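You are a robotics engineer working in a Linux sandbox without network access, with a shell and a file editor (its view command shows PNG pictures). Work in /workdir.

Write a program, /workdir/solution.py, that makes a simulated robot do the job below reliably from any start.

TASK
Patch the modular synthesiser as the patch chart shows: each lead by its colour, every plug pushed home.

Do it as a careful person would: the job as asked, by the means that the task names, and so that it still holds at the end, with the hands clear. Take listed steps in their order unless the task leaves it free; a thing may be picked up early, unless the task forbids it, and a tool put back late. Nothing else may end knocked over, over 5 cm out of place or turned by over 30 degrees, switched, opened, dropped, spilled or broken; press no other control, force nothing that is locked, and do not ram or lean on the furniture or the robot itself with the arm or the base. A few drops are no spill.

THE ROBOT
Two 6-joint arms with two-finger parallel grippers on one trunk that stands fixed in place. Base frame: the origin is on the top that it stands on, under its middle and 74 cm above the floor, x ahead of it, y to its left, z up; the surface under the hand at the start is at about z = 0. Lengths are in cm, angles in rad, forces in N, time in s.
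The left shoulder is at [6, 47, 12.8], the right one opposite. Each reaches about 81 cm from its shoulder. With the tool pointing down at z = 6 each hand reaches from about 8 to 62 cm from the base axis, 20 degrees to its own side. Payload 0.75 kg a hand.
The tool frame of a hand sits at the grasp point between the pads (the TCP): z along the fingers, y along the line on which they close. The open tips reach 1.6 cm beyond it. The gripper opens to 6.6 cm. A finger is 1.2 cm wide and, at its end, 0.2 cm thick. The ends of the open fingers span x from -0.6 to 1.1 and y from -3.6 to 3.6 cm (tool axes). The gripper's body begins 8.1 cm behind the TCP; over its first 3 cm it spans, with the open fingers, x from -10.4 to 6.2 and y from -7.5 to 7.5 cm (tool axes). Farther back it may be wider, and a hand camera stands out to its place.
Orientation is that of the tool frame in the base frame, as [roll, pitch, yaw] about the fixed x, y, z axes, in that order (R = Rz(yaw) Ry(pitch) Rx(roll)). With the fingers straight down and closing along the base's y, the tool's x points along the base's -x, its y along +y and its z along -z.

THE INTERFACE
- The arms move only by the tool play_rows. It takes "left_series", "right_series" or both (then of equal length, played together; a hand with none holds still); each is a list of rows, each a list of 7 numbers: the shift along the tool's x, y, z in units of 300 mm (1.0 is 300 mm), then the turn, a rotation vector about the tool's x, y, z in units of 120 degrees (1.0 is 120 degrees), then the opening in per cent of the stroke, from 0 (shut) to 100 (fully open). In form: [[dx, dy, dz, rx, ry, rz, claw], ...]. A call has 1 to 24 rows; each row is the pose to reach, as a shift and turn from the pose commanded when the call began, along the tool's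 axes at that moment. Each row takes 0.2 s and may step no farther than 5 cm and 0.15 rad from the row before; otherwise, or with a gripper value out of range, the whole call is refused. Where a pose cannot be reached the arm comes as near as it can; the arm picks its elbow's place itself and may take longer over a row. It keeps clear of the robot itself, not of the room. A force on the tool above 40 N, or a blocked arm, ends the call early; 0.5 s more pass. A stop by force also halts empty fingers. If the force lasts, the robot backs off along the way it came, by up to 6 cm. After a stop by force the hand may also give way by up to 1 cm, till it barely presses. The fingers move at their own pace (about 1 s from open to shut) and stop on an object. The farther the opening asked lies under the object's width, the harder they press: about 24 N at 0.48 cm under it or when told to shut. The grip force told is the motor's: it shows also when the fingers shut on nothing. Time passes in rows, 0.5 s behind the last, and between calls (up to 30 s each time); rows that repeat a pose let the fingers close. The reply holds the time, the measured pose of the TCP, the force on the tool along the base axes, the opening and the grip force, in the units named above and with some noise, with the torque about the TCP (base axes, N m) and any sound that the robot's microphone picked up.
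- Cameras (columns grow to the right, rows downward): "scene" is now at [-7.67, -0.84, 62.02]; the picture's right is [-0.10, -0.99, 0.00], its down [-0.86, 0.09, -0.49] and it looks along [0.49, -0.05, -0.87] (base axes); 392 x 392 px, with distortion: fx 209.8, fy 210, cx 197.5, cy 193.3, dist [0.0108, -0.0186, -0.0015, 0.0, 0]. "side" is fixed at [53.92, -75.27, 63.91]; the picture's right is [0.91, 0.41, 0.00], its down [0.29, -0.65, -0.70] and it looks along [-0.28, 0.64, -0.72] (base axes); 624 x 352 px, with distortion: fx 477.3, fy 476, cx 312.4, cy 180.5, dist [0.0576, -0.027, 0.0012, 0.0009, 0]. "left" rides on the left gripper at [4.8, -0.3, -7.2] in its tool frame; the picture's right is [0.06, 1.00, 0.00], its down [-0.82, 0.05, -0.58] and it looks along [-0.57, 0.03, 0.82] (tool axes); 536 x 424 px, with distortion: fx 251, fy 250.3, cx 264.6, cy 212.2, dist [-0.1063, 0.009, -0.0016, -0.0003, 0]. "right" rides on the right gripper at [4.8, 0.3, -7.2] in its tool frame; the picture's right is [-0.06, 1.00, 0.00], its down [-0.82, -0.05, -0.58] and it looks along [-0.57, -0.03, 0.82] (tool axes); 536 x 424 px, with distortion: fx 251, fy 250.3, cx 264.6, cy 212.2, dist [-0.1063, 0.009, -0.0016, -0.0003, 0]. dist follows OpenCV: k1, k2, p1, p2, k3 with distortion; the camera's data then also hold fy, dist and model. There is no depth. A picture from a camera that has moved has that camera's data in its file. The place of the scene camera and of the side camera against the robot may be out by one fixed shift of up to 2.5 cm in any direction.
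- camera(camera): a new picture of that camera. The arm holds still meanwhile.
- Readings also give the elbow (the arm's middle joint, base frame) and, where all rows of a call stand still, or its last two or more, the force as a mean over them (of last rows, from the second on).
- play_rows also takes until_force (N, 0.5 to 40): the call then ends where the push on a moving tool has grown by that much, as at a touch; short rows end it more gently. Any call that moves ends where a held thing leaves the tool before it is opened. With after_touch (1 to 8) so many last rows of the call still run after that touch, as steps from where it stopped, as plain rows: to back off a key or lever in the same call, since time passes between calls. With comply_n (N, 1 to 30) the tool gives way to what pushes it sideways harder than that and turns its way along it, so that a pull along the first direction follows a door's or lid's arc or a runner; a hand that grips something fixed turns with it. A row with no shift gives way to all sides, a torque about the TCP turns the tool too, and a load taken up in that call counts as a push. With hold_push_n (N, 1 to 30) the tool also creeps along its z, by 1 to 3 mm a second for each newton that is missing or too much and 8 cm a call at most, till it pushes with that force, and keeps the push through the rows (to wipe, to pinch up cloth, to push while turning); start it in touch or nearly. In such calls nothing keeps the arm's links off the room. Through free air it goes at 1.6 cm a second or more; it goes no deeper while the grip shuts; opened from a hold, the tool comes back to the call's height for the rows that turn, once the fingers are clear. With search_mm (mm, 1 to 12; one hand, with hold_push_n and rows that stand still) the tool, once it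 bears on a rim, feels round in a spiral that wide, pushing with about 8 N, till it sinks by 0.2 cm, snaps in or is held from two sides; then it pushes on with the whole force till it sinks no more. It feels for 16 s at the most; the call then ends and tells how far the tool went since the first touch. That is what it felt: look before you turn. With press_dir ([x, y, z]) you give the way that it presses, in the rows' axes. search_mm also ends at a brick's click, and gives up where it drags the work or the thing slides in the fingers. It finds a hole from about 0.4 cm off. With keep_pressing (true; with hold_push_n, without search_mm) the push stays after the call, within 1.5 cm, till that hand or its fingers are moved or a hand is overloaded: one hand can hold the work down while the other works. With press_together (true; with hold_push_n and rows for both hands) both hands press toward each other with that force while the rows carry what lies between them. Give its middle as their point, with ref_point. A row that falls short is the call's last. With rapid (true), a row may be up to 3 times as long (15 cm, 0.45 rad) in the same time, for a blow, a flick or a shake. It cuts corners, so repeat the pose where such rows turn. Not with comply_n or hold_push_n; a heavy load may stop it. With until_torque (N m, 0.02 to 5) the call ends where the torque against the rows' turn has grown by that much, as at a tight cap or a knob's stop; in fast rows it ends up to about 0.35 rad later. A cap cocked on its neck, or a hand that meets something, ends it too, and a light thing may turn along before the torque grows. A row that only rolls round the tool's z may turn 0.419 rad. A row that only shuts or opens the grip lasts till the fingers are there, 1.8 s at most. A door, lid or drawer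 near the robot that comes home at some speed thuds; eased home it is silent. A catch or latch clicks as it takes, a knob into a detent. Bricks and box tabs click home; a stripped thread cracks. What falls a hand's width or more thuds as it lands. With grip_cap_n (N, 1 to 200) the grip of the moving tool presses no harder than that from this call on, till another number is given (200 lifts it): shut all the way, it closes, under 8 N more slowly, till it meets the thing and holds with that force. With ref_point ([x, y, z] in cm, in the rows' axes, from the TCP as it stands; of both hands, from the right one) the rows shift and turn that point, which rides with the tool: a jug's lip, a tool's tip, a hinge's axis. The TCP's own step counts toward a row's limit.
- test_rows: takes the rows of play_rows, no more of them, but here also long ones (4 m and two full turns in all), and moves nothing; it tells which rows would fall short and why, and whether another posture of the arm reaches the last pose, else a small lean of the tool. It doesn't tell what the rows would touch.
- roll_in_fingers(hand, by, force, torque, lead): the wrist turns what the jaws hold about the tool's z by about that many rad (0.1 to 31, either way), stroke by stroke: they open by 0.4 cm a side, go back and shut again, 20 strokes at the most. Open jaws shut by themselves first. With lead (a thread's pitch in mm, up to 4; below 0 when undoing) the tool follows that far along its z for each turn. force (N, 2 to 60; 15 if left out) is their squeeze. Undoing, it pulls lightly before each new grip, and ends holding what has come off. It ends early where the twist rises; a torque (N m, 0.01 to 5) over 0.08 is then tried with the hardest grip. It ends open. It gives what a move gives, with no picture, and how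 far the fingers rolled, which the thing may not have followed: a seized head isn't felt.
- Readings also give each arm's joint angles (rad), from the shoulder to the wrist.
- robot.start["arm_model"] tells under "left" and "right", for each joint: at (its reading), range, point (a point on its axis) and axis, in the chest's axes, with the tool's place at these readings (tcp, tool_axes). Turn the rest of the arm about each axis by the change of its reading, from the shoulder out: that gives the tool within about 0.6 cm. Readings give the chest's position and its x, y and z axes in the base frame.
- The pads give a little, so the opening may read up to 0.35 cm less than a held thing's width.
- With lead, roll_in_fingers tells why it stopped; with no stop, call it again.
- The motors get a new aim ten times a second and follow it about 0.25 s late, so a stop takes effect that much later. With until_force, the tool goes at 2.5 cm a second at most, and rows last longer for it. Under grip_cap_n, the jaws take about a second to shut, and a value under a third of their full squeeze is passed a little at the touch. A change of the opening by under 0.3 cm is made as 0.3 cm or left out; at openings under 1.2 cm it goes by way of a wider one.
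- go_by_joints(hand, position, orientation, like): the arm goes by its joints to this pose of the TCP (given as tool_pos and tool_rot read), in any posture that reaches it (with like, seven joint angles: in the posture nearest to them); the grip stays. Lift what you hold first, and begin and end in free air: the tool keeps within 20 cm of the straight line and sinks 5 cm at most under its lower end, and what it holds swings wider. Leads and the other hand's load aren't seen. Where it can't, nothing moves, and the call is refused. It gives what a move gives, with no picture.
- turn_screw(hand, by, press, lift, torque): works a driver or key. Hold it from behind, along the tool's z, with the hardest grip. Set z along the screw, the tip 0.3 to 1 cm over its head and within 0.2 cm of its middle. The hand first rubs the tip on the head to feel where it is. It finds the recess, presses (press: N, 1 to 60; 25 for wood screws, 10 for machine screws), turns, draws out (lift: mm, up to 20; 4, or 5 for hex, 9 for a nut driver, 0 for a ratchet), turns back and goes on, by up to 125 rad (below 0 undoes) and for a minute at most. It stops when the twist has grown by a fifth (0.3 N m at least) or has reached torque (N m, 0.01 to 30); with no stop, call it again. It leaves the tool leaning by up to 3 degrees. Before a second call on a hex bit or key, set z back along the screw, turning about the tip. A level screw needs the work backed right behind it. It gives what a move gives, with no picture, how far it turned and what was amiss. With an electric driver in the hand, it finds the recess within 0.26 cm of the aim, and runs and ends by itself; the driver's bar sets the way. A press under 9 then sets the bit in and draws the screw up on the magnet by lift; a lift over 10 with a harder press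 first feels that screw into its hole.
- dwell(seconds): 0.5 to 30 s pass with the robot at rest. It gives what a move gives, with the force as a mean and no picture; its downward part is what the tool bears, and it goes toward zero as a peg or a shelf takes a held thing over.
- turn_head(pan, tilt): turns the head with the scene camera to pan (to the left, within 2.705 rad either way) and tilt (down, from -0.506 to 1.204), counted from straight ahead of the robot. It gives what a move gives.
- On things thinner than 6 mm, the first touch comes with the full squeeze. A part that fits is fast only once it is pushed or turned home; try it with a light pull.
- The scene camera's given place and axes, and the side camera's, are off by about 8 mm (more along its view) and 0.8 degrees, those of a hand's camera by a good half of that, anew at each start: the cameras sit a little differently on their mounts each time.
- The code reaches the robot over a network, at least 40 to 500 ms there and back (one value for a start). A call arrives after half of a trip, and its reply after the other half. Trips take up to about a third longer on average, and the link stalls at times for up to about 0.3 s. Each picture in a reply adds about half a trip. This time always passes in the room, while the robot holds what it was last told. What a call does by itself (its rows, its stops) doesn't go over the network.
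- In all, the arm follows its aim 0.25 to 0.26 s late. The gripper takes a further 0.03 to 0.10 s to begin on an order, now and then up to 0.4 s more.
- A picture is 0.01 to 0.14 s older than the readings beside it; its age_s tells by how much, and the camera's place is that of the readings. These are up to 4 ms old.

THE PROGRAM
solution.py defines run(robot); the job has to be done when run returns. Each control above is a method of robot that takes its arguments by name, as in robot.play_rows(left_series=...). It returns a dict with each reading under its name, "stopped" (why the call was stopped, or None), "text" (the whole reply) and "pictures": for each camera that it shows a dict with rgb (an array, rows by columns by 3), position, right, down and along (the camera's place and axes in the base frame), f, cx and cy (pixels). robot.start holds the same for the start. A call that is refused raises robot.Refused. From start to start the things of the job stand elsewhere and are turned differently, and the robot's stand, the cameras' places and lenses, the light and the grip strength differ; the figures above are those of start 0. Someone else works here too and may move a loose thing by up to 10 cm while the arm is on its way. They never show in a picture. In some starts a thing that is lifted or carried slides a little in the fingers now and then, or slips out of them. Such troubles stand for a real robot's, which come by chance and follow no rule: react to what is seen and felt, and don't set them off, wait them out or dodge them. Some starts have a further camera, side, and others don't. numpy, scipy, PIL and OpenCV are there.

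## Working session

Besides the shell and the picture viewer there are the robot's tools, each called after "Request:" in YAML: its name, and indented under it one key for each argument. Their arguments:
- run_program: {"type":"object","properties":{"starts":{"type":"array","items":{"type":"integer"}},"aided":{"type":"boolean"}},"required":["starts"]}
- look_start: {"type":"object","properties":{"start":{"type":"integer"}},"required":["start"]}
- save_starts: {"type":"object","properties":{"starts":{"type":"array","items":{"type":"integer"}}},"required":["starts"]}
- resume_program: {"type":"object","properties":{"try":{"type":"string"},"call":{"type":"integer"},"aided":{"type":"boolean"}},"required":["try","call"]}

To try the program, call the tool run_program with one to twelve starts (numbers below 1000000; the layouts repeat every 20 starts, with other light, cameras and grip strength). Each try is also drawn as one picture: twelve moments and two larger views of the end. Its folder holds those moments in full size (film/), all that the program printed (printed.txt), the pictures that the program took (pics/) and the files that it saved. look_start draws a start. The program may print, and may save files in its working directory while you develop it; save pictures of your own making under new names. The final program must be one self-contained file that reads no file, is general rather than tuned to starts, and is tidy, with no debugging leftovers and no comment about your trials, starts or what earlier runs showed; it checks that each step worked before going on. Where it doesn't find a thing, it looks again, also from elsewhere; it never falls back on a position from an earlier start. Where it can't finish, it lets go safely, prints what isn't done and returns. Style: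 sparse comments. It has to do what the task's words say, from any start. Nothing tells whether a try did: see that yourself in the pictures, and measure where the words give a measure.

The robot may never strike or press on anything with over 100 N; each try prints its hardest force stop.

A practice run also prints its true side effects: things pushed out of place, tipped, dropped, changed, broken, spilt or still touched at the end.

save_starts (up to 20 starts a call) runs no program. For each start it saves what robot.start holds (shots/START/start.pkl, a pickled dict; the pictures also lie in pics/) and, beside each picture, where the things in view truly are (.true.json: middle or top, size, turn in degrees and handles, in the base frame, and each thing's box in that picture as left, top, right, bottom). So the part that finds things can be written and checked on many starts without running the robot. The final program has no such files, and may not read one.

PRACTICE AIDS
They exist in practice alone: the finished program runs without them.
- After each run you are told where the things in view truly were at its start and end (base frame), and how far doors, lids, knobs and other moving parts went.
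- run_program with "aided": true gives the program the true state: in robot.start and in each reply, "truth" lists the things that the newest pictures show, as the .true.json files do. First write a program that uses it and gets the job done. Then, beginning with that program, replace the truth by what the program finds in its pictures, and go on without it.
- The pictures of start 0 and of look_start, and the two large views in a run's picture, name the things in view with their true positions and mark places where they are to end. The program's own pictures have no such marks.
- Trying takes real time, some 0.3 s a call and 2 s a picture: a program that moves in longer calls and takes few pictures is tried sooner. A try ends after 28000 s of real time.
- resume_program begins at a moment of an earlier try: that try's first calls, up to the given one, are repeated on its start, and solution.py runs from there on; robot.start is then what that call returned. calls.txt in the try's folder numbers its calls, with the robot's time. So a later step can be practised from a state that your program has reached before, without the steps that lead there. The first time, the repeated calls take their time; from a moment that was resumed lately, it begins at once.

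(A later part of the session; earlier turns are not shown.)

View /workdir/v/a.png

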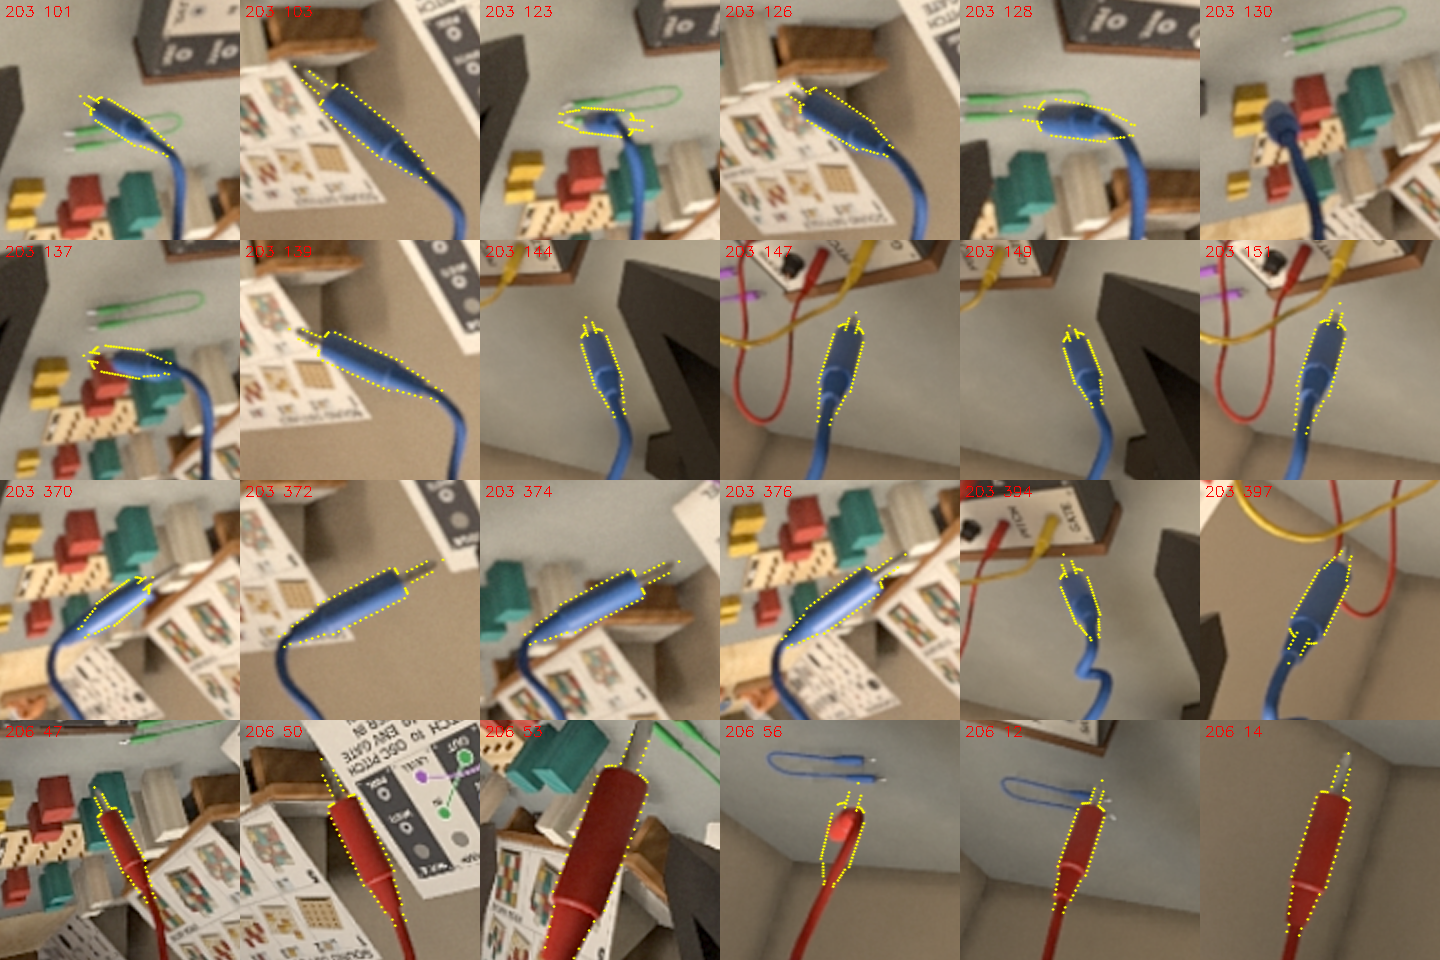

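```bash
cd /workdir && ls && wc -l s*.py && cat s5_job.py
```

```text
build.py
colours.pkl
colstat.py
crop.py
dev.py
dev2.py
devhooks.py
e1.py
e2.py
e3.py
e4.py
e5.py
e6.py
e7.py
e8.py
exp.py
fitpanel.py
fv.py
held.pkl
hv.py
ins.py
kin.py
lib0.py
ly.py
mont.py
multi.py
n.sh
o1.txt
o2.txt
old
panel.py
pics
proud_cases.pkl
runs
s0_math.py
s1_vision.py
s2_plug.py
s3_arm.py
s4_room.py
s5_job.py
shots
show.py
sl.py
solution.py
start0
sub.py
t1.py
t10.py
t11.py
t12.py
t13.py
t14.py
t15.py
t16.py
t17.py
t18.py
t19.py
t2.py
t20.py
t21.py
t22.py
t23.py
t24.py
t25.py
t26.py
t27.py
t28.py
t29.py
t3.py
t30.py
t31.py
t32.py
t33.py
t34.py
t35.py
t36.py
t37.py
t38.py
t39.py
t4.py
t40.py
t41.py
t42.py
t43.py
t44.py
t45.py
t5.py
t6.py
t7.py
t8.py
t9.py
tidy.py
tk.py
tpanel.py
v
    81 s0_math.py
   256 s1_vision.py
   106 s2_plug.py
   245 s3_arm.py
   106 s4_room.py
   836 s5_job.py
    15 show.py
    26 sl.py
  1584 solution.py
     4 sub.py
  3259 total


# ---------------------------------------------------------------- the job

LEAN = 50
UPRIGHT_AXIS = np.array([np.sin(np.radians(LEAN)), 0, np.cos(np.radians(LEAN))])
PADS = np.array([0.45, 0, 0.9])
GRIP_FROM_FACE = 1.75
HANDOVER = np.array([19.0, 0.0, 21.5])
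OVER_CABLES = 22
ROUNDS, PATIENCE = 3, 9


def cheapest(options, possible=lambda choice: True):
    return next((choice for _, choice in sorted(options, key=lambda option: option[0]) if possible(choice)), None)


def between_pads(plug):
    """A plug's pose in the tool frame once the fingers have shut on it."""
    axis = unit(plug.R[:, 2] * [1, 0, 1])
    return plug_at(plug @ [0, 0, -GRIP_FROM_FACE] * [1, 0, 1] + axis * (GRIP_FROM_FACE - BODY / 2), axis)


def grip_angle(arm):
    return np.degrees(np.arctan2(arm.plug.R[0, 2], arm.plug.R[2, 2]))


def backed(tool, back, up=0.0):
    return tool.moved(up * UP - back * tool.R[:, 2])


def held_off(arm, tool):
    return arm.first_reached([backed(tool, 4, 3), backed(tool, 0, 4), tool])


class Job:
    def __init__(self, robot):
        self.rig, self.room = Rig(robot), Room()
        self.patch = self.scene = None
        self.pinched, self.missed, self.sights = [], [], []

    # ------------------------------------------------------------ getting to know the place

    def calibrate(self, arm, pic):
        """Finds the hand camera's true place from the open fingers in its picture."""
        eye, _, share = finger_outline(STROKE).fit(pic, arm.mount, 0.55, 0.008)
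        note('fingers', arm.side, share, eye.p - arm.mount.p)  #dev
        if share > arm.eye_quality:
            arm.eye, arm.eye_quality = eye, share
        pic.pose = pic.tool @ arm.eye
        return pic

    def survey(self):
        self.scene = self.rig.picture('scene')
        self.scene.pose = self.scene.pose.moved(self.room.scene_shift)
        seen = self.room.locate_synth(self.scene)
        self.room.locate_chart(self.scene)
        return seen

    def prepare(self):
        rig, room = self.rig, self.room
        pics = [self.calibrate(arm, rig.look(arm)) for arm in rig.arms]
        self.park()
        for pan, tilt in ((0, 0.95), (0.25, 0.85), (-0.25, 0.85), (0, 1.05)):
            seen = self.survey()
            if seen and room.chart:
                room.align_scene(seen, pics)
                self.survey()
                return self.study_chart()
            rig.robot.turn_head(pan=pan, tilt=tilt)
        raise Setback('the synthesiser or its chart is not found')

    def study_chart(self):
        rig, room = self.rig, self.room
        middle = room.chart @ [0, 18, 0]
        for x, aside in ((30, 0), (26, 8), (33, -8), (22, -4), (35, 5)):
            for arm in sorted(rig.arms, key=lambda arm: -arm.sign * (middle[1] + aside)):
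                place = np.array([x, middle[1] + aside, 29])
                tool = Pose(place, tool_axes(heading_of(middle - place), 55))
                if arm.reaches(tool):
                    self.travel({arm: tool, rig.other(arm): self.parked(rig.other(arm))})
                    pic = self.calibrate(arm, rig.look(arm))
                    eye, _, share = CHART.fit(pic, room.chart.inv() @ pic.pose, 2, 0.06, 35)
                    self.patch = share > 0.5 and read_chart(pic, eye)
                    note('chart read', share, self.patch)  #dev
                    if self.patch:
                        return
                    break
        raise Setback('the chart cannot be read')

    # ------------------------------------------------------------ moving about

    def travel(self, goals, speed=4.5):
        """Takes the hands to their goals by way of a height that clears what stands on the table."""
        paths = {}
        for arm, goal in goals.items():
            if (np.array(arm.tool.gap(goal)) < [1.5, 0.08]).all() and arm.opening <= arm.width + 0.5:
                continue
            ends = [[end, backed(end, 0, OVER_CABLES - end.p[2])] if end.p[2] < OVER_CABLES else []
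                    for end in (backed(arm.tool, 4), backed(goal, 4))]
            stops = ends[0] + ends[1][::-1] if np.linalg.norm((goal.p - arm.tool.p)[:2]) > 8 else []
            paths[arm] = arm.path(*filter(arm.reaches, stops), goal)
        if paths:
            self.rig.follow_apart(paths, speed)

    def parked(self, arm):
        return Pose([37, 38 * arm.sign, 26], tool_axes(0, 0))

    def park(self):
        self.travel({arm: self.parked(arm) for arm in self.rig.arms})

    def aside(self, arm, place):
        """Where the hand waits while the other one works at the place."""
        if place[1] * arm.sign > -14:
            return self.parked(arm)
        return Pose([21, 17 * arm.sign, 27], tool_axes(-50 * arm.sign, 5))

    def viewpoint(self, arm, target):
        """A pose from which the hand camera looks steeply down on the target, between or just past the open fingers."""
        options = []
        outward = arm.bearing(target)
        for heading, lean, past in product((0, outward / 2, outward, -outward / 2), (0, 15, -15, 30, -30), (0, 2)):
            R = tool_axes(heading, lean)
            sight = unit(R @ (PADS + [past, 0, 0] - arm.eye.p))
            tool = Pose(target - sight * max(16, (15 - target[2]) / -sight[2]) - R @ [past, 0, 0], R)
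            cost = (degrees_between(sight, -UP) / 30) ** 4 + (lean / 25) ** 2 + (heading / 60) ** 2 + past / 2
            options.append((self.room.crowding(tool) + cost, tool))
        return cheapest(options, arm.reaches)

    # ------------------------------------------------------------ picking a lead up

    def grounded(self, plug, pic):
        """The plug shifted along the line of sight onto what it lies on, unless it is plainly higher."""
        sight = middle_of(plug) - pic.pose.p
        height = middle_of(plug)[2] - RADIUS - self.room.floor_at(middle_of(plug))
        return plug.moved(sight * height / -sight[2]) if -2.5 < height < -0.1 * sight[2] else plug

    def lying_plugs(self, pic, colour, height):
        found = []
        radius = 0.3 * pic.data['f'] * -pic.pose.R[2, 2] / (pic.pose.p[2] - height)
        for middle, end in thick_spots(pic, colour, radius)[:5]:
            middle = self.room.resting_point(pic, middle)
            along = pic.on_level(end, pic.pose, middle[2]) - middle
            fits = [fit_plug(colour, [(pic, pic.pose)], plug_at(middle, way * along), 0.8, 0.12) for way in (1, -1)]
            plug, (share,) = max(fits, key=lambda fit: fit[1])
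            mark_plug(pic, pic.pose, plug)  #dev
            note('lying', middle_of(plug), plug.R[:, 2], [fit[1] for fit in fits])  #dev
            if share > 0.6 and np.linalg.norm(middle - pic.pose.p) < 40:
                found.append((self.grounded(plug, pic), share))
        return found

    def seen_closer(self, pic, colour, plug):
        seen, (share,) = fit_plug(colour, [(pic, pic.pose)], plug, 0.8, 0.08)
        mark_plug(pic, pic.pose, seen)  #dev
        note('closer', middle_of(seen), seen.R[:, 2], share)  #dev
        if share > 0.55:
            return self.grounded(seen, pic)
        around = self.lying_plugs(pic, colour, middle_of(plug)[2])
        alike = [other for other, _ in around if other.R[:, 2] @ plug.R[:, 2] > 0.9]
        seen = cheapest([(other.gap(plug)[0], other) for other in alike], lambda other: other.gap(plug)[0] < 6)
        if seen is None:
            raise Setback('the plug is not where it was')
        return seen

    def pinch(self, plug, way, lean):
        """The tool pose that takes a lying plug, the fingertips just pressing on what it lies on."""
        R = tool_axes(heading_of(-way * plug.R[:, 2]), lean)
        depth = RADIUS + 0.2 - 0.54 * abs(np.sin(np.radians(lean)))
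        return Pose(middle_of(plug) + R[:, 2] * depth / -R[2, 2] - R @ [0.46, 0, 1.6], R)

    def best_pinch(self, arm, pic, plugs):
        options = []
        landing = np.array([(x, y, 0.3) for x in (-0.7, 0, 0.7) for y in (-1.7, -1.35, -1, 1, 1.35, 1.7)])
        for plug, share in plugs:
            beside = Pose(middle_of(plug), tool_axes(heading_of(plug.R[:, 2]), 0)) @ landing
            clutter = (sample(pic.vivid, pic.project(beside, pic.pose), 0) > 0.5).mean()
            tried = sum(np.linalg.norm(middle_of(plug) - place) < 2 for place in self.pinched)
            for way in (1, -1):
                for lean in (0, 10, -10, 20, -20, 30, -30):
                    tool = self.pinch(plug, way, lean)
                    if self.room.gaps(tool)[:4].min() > 0 and hand_distance(tool, self.room.standing((1, 3))) > 0.8:
                        cost = 12 * clutter + 6 * tried - 10 * share + (lean / 18) ** 2 + 8 * (way < 0)
                        options.append((self.room.crowding(tool) + cost, (plug, way, lean)))
        return cheapest(options, lambda pinch: all(arm.reaches(self.pinch(*pinch).moved(up * UP)) for up in (0, 7)))

    def places(self, colour):
        """Where to look for the lead: where the scene camera shows its colour, then all over the table."""
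        self.park()
        self.survey()
        yield from lead_places(self.scene, colour, self.room.chart)
        for x, y in ((14, 0), (16, 22), (36, 28), (48, 18), (32, 8), (32, -8), (46, -4), (44, -28), (30, -30), (16, -22)):
            yield np.array([x, y, RADIUS])

    def fetch(self, colour):
        rig = self.rig
        for arm in rig.arms:
            arm.opening = STROKE
        for place in self.places(colour):
            arm = rig.left if place[1] > 0 else rig.right
            for retry in range(3):
                tool = self.viewpoint(arm, place)
                if tool is None:
                    break
                self.travel({arm: tool, rig.other(arm): self.aside(rig.other(arm), place)})
                pic = rig.look(arm)
                plugs = self.lying_plugs(pic, colour, RADIUS + self.room.floor_at(place))
                pinch = self.best_pinch(arm, pic, plugs)
                if pinch:
                    return self.pick(arm, colour, *pinch)
                seen = [middle_of(plug) for plug, _ in plugs] + lead_places(pic, colour, self.room.chart)
                if not seen:
                    break
                place = seen[0]
                if retry or plugs:
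                    arm = rig.other(arm)
        raise DeadEnd(f'the {colour} lead is not found where it can be taken')

    def pick(self, arm, colour, plug, way, lean):
        rig = self.rig
        note('pinch', arm.side, way, lean)  #dev
        self.pinched.append(middle_of(plug))
        arm.opening = 2.8
        self.travel({arm: self.pinch(plug, way, lean).moved(6 * UP)})
        for height, options in ((2.2, {}), (0, {'until_force': 15, 'free': False})):
            plug = self.seen_closer(rig.look(arm), colour, plug)
            rig.go(arm, self.pinch(plug, way, lean).moved(height * UP), speed=1.5, **options)
        note('touched', arm.force)  #dev
        rig.relax(arm)
        arm.plug, arm.upright = arm.tool.inv() @ plug, False
        rig.grip(arm, 0)
        note('pinched', arm.width, arm.force, arm.tool.p - self.pinch(plug, way, lean).p)  #dev
        if not 0.5 < arm.width < 1.1:
            rig.grip(arm, 2.8)
        rig.go(arm, arm.tool.moved(6 * UP), speed=2, free=False)
        if not arm.holds:
            raise Setback('the plug was missed')
        self.draw_out(arm, plug)

    def draw_out(self, arm, plug):
        """Pulls a cable that may be caught under the synthesiser straight up from there, so as not to drag it."""
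        run = middle_of(plug) - np.outer(range(12), plug.R[:, 2] * [1, 1, 0])
        gaps = np.array([max(self.room.footprint_gap(point), 0) for point in run])
        if gaps[0] == 0 or gaps.min() > 2:
            return
        edge = run[np.argmax(gaps < gaps.min() + 0.6)] * [1, 1, 0]
        options = []
        for swing, lean in product(range(-90, 91, 30), range(-60, 61, 15)):
            R = tool_axes(heading_of(-arm.tool.R[:, 0]) + swing, lean)
            stops = [Pose(edge + height * UP, R) for height in (12, 22, 32)]
            kink = degrees_between(R @ arm.plug.R[:, 2], UP)
            options.append(((kink / 35) ** 2 + (swing / 70) ** 2 + 3 * self.room.crowding(stops[0]), stops))
        stops = cheapest(options, lambda stops: all(map(arm.reaches, stops)))
        note('draw out', gaps.min(), edge, stops and (heading_of(-stops[0].R[:, 0]), degrees_between(stops[0].R @ arm.plug.R[:, 2], UP)))  #dev
        if stops:
            self.rig.go(arm, *stops, speed=2, free=False)
            self.survey()

    def lift(self, arm):
        """Raises the lead as straight up as the arm can, and carries it high over the synthesiser."""
        self.travel({self.rig.other(arm): self.aside(self.rig.other(arm), arm.tool.p)})
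        reach = np.clip(np.linalg.norm((arm.tool.p - arm.foot)[:2]), 39, 47)
        bearings = np.linspace(arm.bearing(arm.tool.p), arm.bearing(HANDOVER), 4)[:3]
        self.rig.go(arm, *[Pose(arm.foot + reach * toward(b) + 43.5 * UP, tool_axes(b, 35)) for b in bearings], speed=4)

    def put_down(self):
        """Lays what the hands hold on the table in front of the synthesiser."""
        rig = self.rig
        if all(arm.holds for arm in rig.arms):
            self.swap(rig.left)
        for arm in rig.arms:
            if arm.holds and arm.tool.p[2] > OVER_CABLES:
                self.travel({arm: self.high_pose(arm), rig.other(arm): self.parked(rig.other(arm))})
                R = tool_axes(-80 * arm.sign, 15)
                rig.go(arm, Pose([14, 4 * arm.sign, 20], R), Pose([14, 13 * arm.sign, 4], R), speed=2)
            if arm.holds:
                self.let_go(arm)

    # ------------------------------------------------------------ from hand to hand

    def high_pose(self, arm):
        """The tool pose from which the lead's other plug hangs at the hand-over place."""
        angle, heading = grip_angle(arm), -100 * arm.sign
        above, lean = (np.interp(abs(angle), [LEAN, 90], span) for span in ([16.5, 20.5], [17, 32]))
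        place = HANDOVER + above * UP - 5.7 * (angle > 0) * toward(heading)
        return arm.first_reached([Pose(place, tool_axes(heading, lean + more)) for more in (0, 5, 10, 15, 20)])
< truncated lines 393-634 >
....proud_by(views, room.plugs[jack], jack) for jack in doubtful})
        for jack, proud in heights.items() if sum(map(bool, views)) > 1 else ():
            if proud is None or proud > 0.24:
                room.home.discard(jack)
            if proud is None:
                del room.plugs[jack]

    # ------------------------------------------------------------ plugging in

    def at_jack(self, arm, jack):
        """The tool pose that holds a plug seated in the jack, clear of the plugs around it."""
        options = []
        for swing in (0, 10, -10, 20, -20, 30, -30):
            R = tool_axes(self.room.ahead() / 2 - 20 * arm.sign + swing, LEAN)
            tool = Pose(self.room.synth @ jack_point(jack) - R @ (PADS + GRIP_FROM_FACE * UPRIGHT_AXIS), R)
            tight = max(2 - hand_distance(tool, self.room.standing((1, 2, 3, 4), jack)), 0)
            options.append(((swing / 20) ** 2 + 5 * tight ** 2, tool))
        tool = cheapest(options, lambda tool: arm.reaches(tool) and arm.reaches(tool.moved(6 * UP)))
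        if tool is None:
            raise Setback('the jack is out of reach')
        return tool

    def obstruction(self, colour, jack, target, sight):
        """What speaks against this line of sight: things in it, above all of the same colour, and that it was tried."""
        def nearest(points, beyond):
            points = points[(points - target) @ sight < beyond] - target
            return np.linalg.norm(np.cross(points, sight), axis=1).min(initial=9)

        alike = nearest(self.room.standing(range(1, 11), jack, [colour]), 9)
        tried = sum(jack == old_jack and degrees_between(sight, old) < 15 for old_jack, old in self.sights)
        return (12 * (nearest(self.room.standing((1, 2, 3), jack), 0) < 1.2) + 10 * max(2.2 - alike, 0)
                + 3 * (nearest(self.room.standing(range(4, 9), jack), 0) < 0.9) + 6 * tried)

    def watch_pose(self, arm, colour, jack, worker):
        """A pose from which the hand camera sees, from the side, the plug that the other hand brings to the jack."""
        target = self.room.synth @ (jack_point(jack) + 2 * UP)
        along, cables = heading_of(worker.R[:, 2]), self.room.cables()
        options = []
        for heading in along - arm.sign * np.arange(20, 111, 15):
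            for lean in (15, 25, 35, 45, 55):
                R = tool_axes(heading, lean)
                for sight in unit(np.array([[-0.35, -0.5, 1], [0.35, -0.5, 1]])) @ (R @ arm.eye.R).T:
                    across = abs(np.sin(np.radians(heading_of(sight) - along)))
                    obstruction = self.obstruction(colour, jack, target, sight)
                    for distance in (14, 17, 20, 23):
                        tool = Pose(target - distance * sight - R @ arm.eye.p, R)
                        if tool.p[2] > 13 and (np.linalg.norm(tool.p - worker.p) < 14 or not arm.holds):
                            gap = min(hand_distance(tool.moved(-down * UP), cables) for down in (0, 2.5 * arm.holds))
                            tight = max(3 - gap, 0)
                            blur = distance / (across + 0.01) / np.sqrt(np.linalg.norm(sight[:2]))
                            options.append((blur + 2 * tight ** 2 + obstruction, tool))

        def possible(tool):
            apart = min(hands_apart(tool, pose) for pose in (worker, backed(worker, 0, 5), backed(worker, 5)))
            return apart > 2.5 and self.room.gaps(tool).min() > 2.5 and arm.reaches(tool)

        tool = cheapest(options, possible)
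        if tool is None:
            raise Setback('there is no place to watch from')
        self.sights.append((jack, target - tool @ arm.eye.p))
        note('watch', self.room.synth.inv() @ tool.p - jack_point(jack), heading_of(tool.R[:, 2]), degrees_between(tool.R[:, 2], -UP))  #dev
        return tool

    def approach(self, arm, colour, jack):
        """Brings the hand to where it sees the jack, and the other one to where it can watch."""
        rig, other = self.rig, self.rig.other(arm)
        home = self.at_jack(arm, jack)
        goals = {arm: backed(home, 3.5, 2), other: self.watch_pose(other, colour, jack, home)}
        if max(hand.tool.p[2] for hand in rig.arms) > 32 and other.holds:
            self.come_abreast()
        rig.move({hand: held_off(hand, goal) for hand, goal in goals.items()})
        rig.move(goals)
        checkpoint(self, f'over {jack}')  #dev
        return home

    def watched_plug(self, arm, colour, jack):
        """The held plug's pose; the other hand moves on if something hides the plug from it."""
        other = self.rig.other(arm)
        plug, watched = self.measure(arm, colour)
        for _ in range(2):
            if not watched:
                goal = self.watch_pose(other, colour, jack, arm.tool)
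                note('WATCH ANEW')  #dev
                self.rig.go(other, held_off(other, other.tool), held_off(other, goal), goal, speed=3)
                plug, watched = self.measure(arm, colour)
        return plug

    def corrected(self, arm, plug, tip, righting=1.0):
        """The tool pose that stands the plug upright with its tip at this point of the panel."""
        Q = turn(righting * arm.panel.R @ turn_of(turn_onto(plug.R[:, 2], -UP)))
        tool, point = arm.panel_from, arm.plug @ [0, 0, PIN]
        return Pose(tool @ point + self.room.synth.R @ (tip - plug @ [0, 0, PIN]) - Q @ tool.R @ point, Q @ tool.R)

    def hover(self, arm, colour, jack, hole):
        """Stands the plug upright just over the hole, and returns its pose there."""
        plug, _ = self.measure(arm, colour)
        for slack in (1, 1, 1.3, 1.8):
            if not 28 < grip_angle(arm) < 70 or (arm.plug.p - PADS) @ arm.plug.R[:, 2] < 0.95:
                arm.upright = False
                raise Setback('the plug sits badly in the fingers')
            self.rig.lower_onto(arm, self.corrected(arm, plug, hole + 0.55 * UP))
            plug = self.watched_plug(arm, colour, jack)
            miss = plug @ [0, 0, PIN] - hole
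            note('HOVER', miss, degrees_between(plug.R[:, 2], -UP), 'angle', grip_angle(arm))  #dev
            if np.linalg.norm(miss[:2]) < 0.22 * slack and degrees_between(plug.R[:, 2], -UP) < 4 * slack:
                return plug
        raise Setback('the plug does not line up with its jack')

    def push_home(self, arm, mouth):
        """Keeps the hand on the jack's axis, and pushes and stirs until the plug will go no farther; tells if it snapped."""
        rig = self.rig
        snaps, rest = rig.snaps, arm.force[2]
        depth, gain, load, stirred = mouth.p[2] - arm.tool.p[2], 1.0, 0.0, False
        for _ in range(26):
            stirred = not stirred and gain < 0.1 and load > (4 if depth < 0.45 else 9)
            if depth < -0.15:
                onward = arm.shifting(-UP * (0.28 if np.linalg.norm((arm.tool.p - mouth.p)[:2]) < 0.13 else 0.1))
            else:
                onward = arm.shifting(-UP * (0.28 if depth < 0.2 else 0.4)) if gain > 0.12 else arm.pressing(3.5)
            try:
                if stirred:
                    rig.stir(arm, 0.4)
                else:
                    rig.nudge(arm, arm.joints(mouth.moved(-depth * UP)) - arm.q + onward)
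            except Setback:
                break
            depth, gain, load = mouth.p[2] - arm.tool.p[2], mouth.p[2] - arm.tool.p[2] - depth, arm.force[2] - rest
            note('stir' if stirred else 'push', arm.tool.p - mouth.p, arm.force, arm.width)  #dev
            if rig.snaps > snaps and (gain < 0.1 and load > 8 or load > 13):
                break
            if not arm.holds or depth > 2.3 or load > (11 if depth < 0.45 else 25):
                break
        rig.relax(arm)
        return rig.snaps > snaps

    def let_go(self, arm):
        self.rig.grip(arm, 2.4)
        clear = arm.first_reached([backed(arm.tool, back, up) for back, up in ((5, 0), (3, 2), (1, 3), (0, 0))])
        self.rig.go(arm, clear, speed=3, free=False)

    def release(self, arm, colour, jack, snapped):
        """Lets go of a plug that is in the jack, and sees whether it is home."""
        room = self.room
        room.plugs[jack] = colour
        if snapped:
            room.home.add(jack)
        self.let_go(arm)
        views = [self.view(arm)]
        proud = self.proud_by(views, colour, jack)
        if proud is None or proud > 0.15:
            proud = self.proud_by(views + [self.view(self.rig.other(arm))], colour, jack)
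        if proud is None and not snapped:
            del room.plugs[jack]
            raise Setback('the plug is not in its jack')
        if proud is not None and proud > (0.2 if snapped else 0.15):
            room.home.discard(jack)
            raise Setback('the plug is not home')
        room.home.add(jack)

    def missed_by(self, arm, colour, hole):
        """Where the held plug's tip is from the hole, if it is seen to be outside."""
        try:
            miss = self.measure(arm, colour)[0] @ [0, 0, PIN] - hole
        except Setback:
            return None
        note('NO SNAP', miss)  #dev
        return miss if miss[2] > -0.5 or np.linalg.norm(miss[:2]) > 0.35 else None

    def insert(self, arm, colour, jack):
        aim = hole = jack_point(jack)
        self.approach(arm, colour, jack)
        for _ in range(4):
            plug = self.hover(arm, colour, jack, aim)
            snapped = self.push_home(arm, self.corrected(arm, plug, aim, 0.3))
            miss = None if snapped or not arm.holds else self.missed_by(arm, colour, hole)
            if miss is None:
                return self.release(arm, colour, jack, snapped)
            aim = hole + np.clip(aim - hole - 0.5 * miss, -0.15, 0.15) * [1, 1, 0]
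            self.rig.go(arm, backed(arm.tool, 0, 2), speed=1, free=False)
        arm.upright = False
        raise Setback('the plug does not go in')

    def regrip(self, colour, jack):
        """Shuts a free hand on the plug that stands in the jack."""
        rig = self.rig
        arm = min(rig.arms, key=lambda arm: (arm.holds, arm.sign * (jack[0] - 2)))
        arm.opening = 2.6
        home = self.room.synth.inv() @ self.approach(arm, colour, jack)
        for back in (2, 0):
            proud = self.proud_by([self.view(arm), self.view(rig.other(arm))], colour, jack)
            if proud is None:
                del self.room.plugs[jack]
                self.room.home.discard(jack)
                raise Setback('the plug is not in its jack')
            rig.go(arm, backed(arm.panel @ home, back, proud), speed=1.5)
        rig.grip(arm, 0)
        arm.plug, arm.upright = plug_at(PADS + (GRIP_FROM_FACE - BODY / 2) * UPRIGHT_AXIS, UPRIGHT_AXIS), True
        note('regripped', arm.width)  #dev
        if arm.width < 0.6:
            self.let_go(arm)
            raise Setback('the standing plug was missed')
        return arm, proud

    def press(self, colour, jack):
        arm, proud = self.regrip(colour, jack)
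        snapped = False
        try:
            snapped = self.push_home(arm, arm.tool.moved((PIN - proud) * UP))
        finally:
            self.release(arm, colour, jack, snapped)

    def unplug(self, colour, jack):
        rig = self.rig
        arm, _ = self.regrip(colour, jack)
        start = arm.tool
        del self.room.plugs[jack]
        self.room.home.discard(jack)
        for _ in range(16):
            rig.nudge(arm, arm.pressing(-4))
            height = arm.tool.p[2] - start.p[2]
            note('pull', arm.tool.p - start.p, arm.force, arm.width)  #dev
            if height > 1.6 or not arm.holds or arm.force[2] < -32:
                break
        rig.relax(arm)
        if height <= 1.6 or not arm.holds:
            return self.release(arm, colour, jack, False)
        rig.go(arm, backed(arm.tool, 0, 2), backed(arm.tool, 4, 4), speed=1.5)

    # ------------------------------------------------------------ the whole job

    def done(self, colour):
        return self.room.home.issuperset(self.patch[colour])

    def step(self, colour):
        """Does the next thing that the lead needs."""
        rig, room = self.rig, self.room
        jacks = sorted(self.patch[colour])
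        filled = [jack for jack in jacks if jack in room.plugs]
        proud = [jack for jack in filled if jack not in room.home]
        holders = [arm for arm in rig.arms if arm.holds]
        if proud:
            self.press(colour, proud[0])
        elif filled and holders and holders[0].upright:
            self.insert(holders[0], colour, jacks[jacks[0] in filled])
        elif filled:
            self.unplug(colour, filled[0])
        elif not holders:
            self.fetch(colour)
        elif len(holders) == 1:
            self.take(rig.other(holders[0]), colour)
        elif not all(arm.upright for arm in holders):
            self.swap(min(holders, key=lambda arm: arm.upright))
        else:
            arm, jack = min(zip(rig.arms, jacks), key=lambda pair: pair[1][1])
            self.insert(arm, colour, jack)

    def attempt(self, action, *args):
        """Runs the action, and returns the setback that ended it, if any."""
        try:
            action(*args)
        except (Setback, np.linalg.LinAlgError) as setback:
            print(f'Setback: {setback}.')
            note('SETBACK', setback)  #dev
            count_setback()  #dev
            return setback

    def back_off(self):
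        for arm in self.rig.arms:
            if not arm.holds and arm.tool.p[2] < 12:
                self.let_go(arm)

    def start_over(self):
        """Empties the hands, clears the view and finds the synthesiser anew."""
        self.attempt(self.back_off)
        if self.attempt(self.put_down):
            for arm in self.rig.arms:
                self.attempt(self.let_go, arm)
        self.attempt(self.park)
        self.survey()
        for arm in self.rig.arms:
            arm.panel = None

    def connect(self, colour):
        self.pinched, setbacks = [], 0
        while not self.done(colour) and setbacks < PATIENCE:
            setback = self.attempt(self.step, colour)
            if setback:
                setbacks = PATIENCE if isinstance(setback, DeadEnd) else setbacks + 1
                self.attempt(self.back_off if setbacks % 3 else self.start_over)
            checkpoint(self, colour)  #dev

    def work(self):
        for _ in range(ROUNDS):
            for colour in self.patch:
                self.connect(colour)
            self.attempt(self.inspect)
            checkpoint(self, 'inspected')  #dev
            if all(map(self.done, self.patch)):
                break
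        self.attempt(self.park)
        left = [colour for colour in self.patch if not self.done(colour)]
        print(f"Not done: {', '.join(left)}." if left else 'All leads are patched.')


def run(robot):
    job = Job(robot)
    if job.attempt(job.prepare):
        print('Not done: no lead is patched.')
    else:
        job.work()
```

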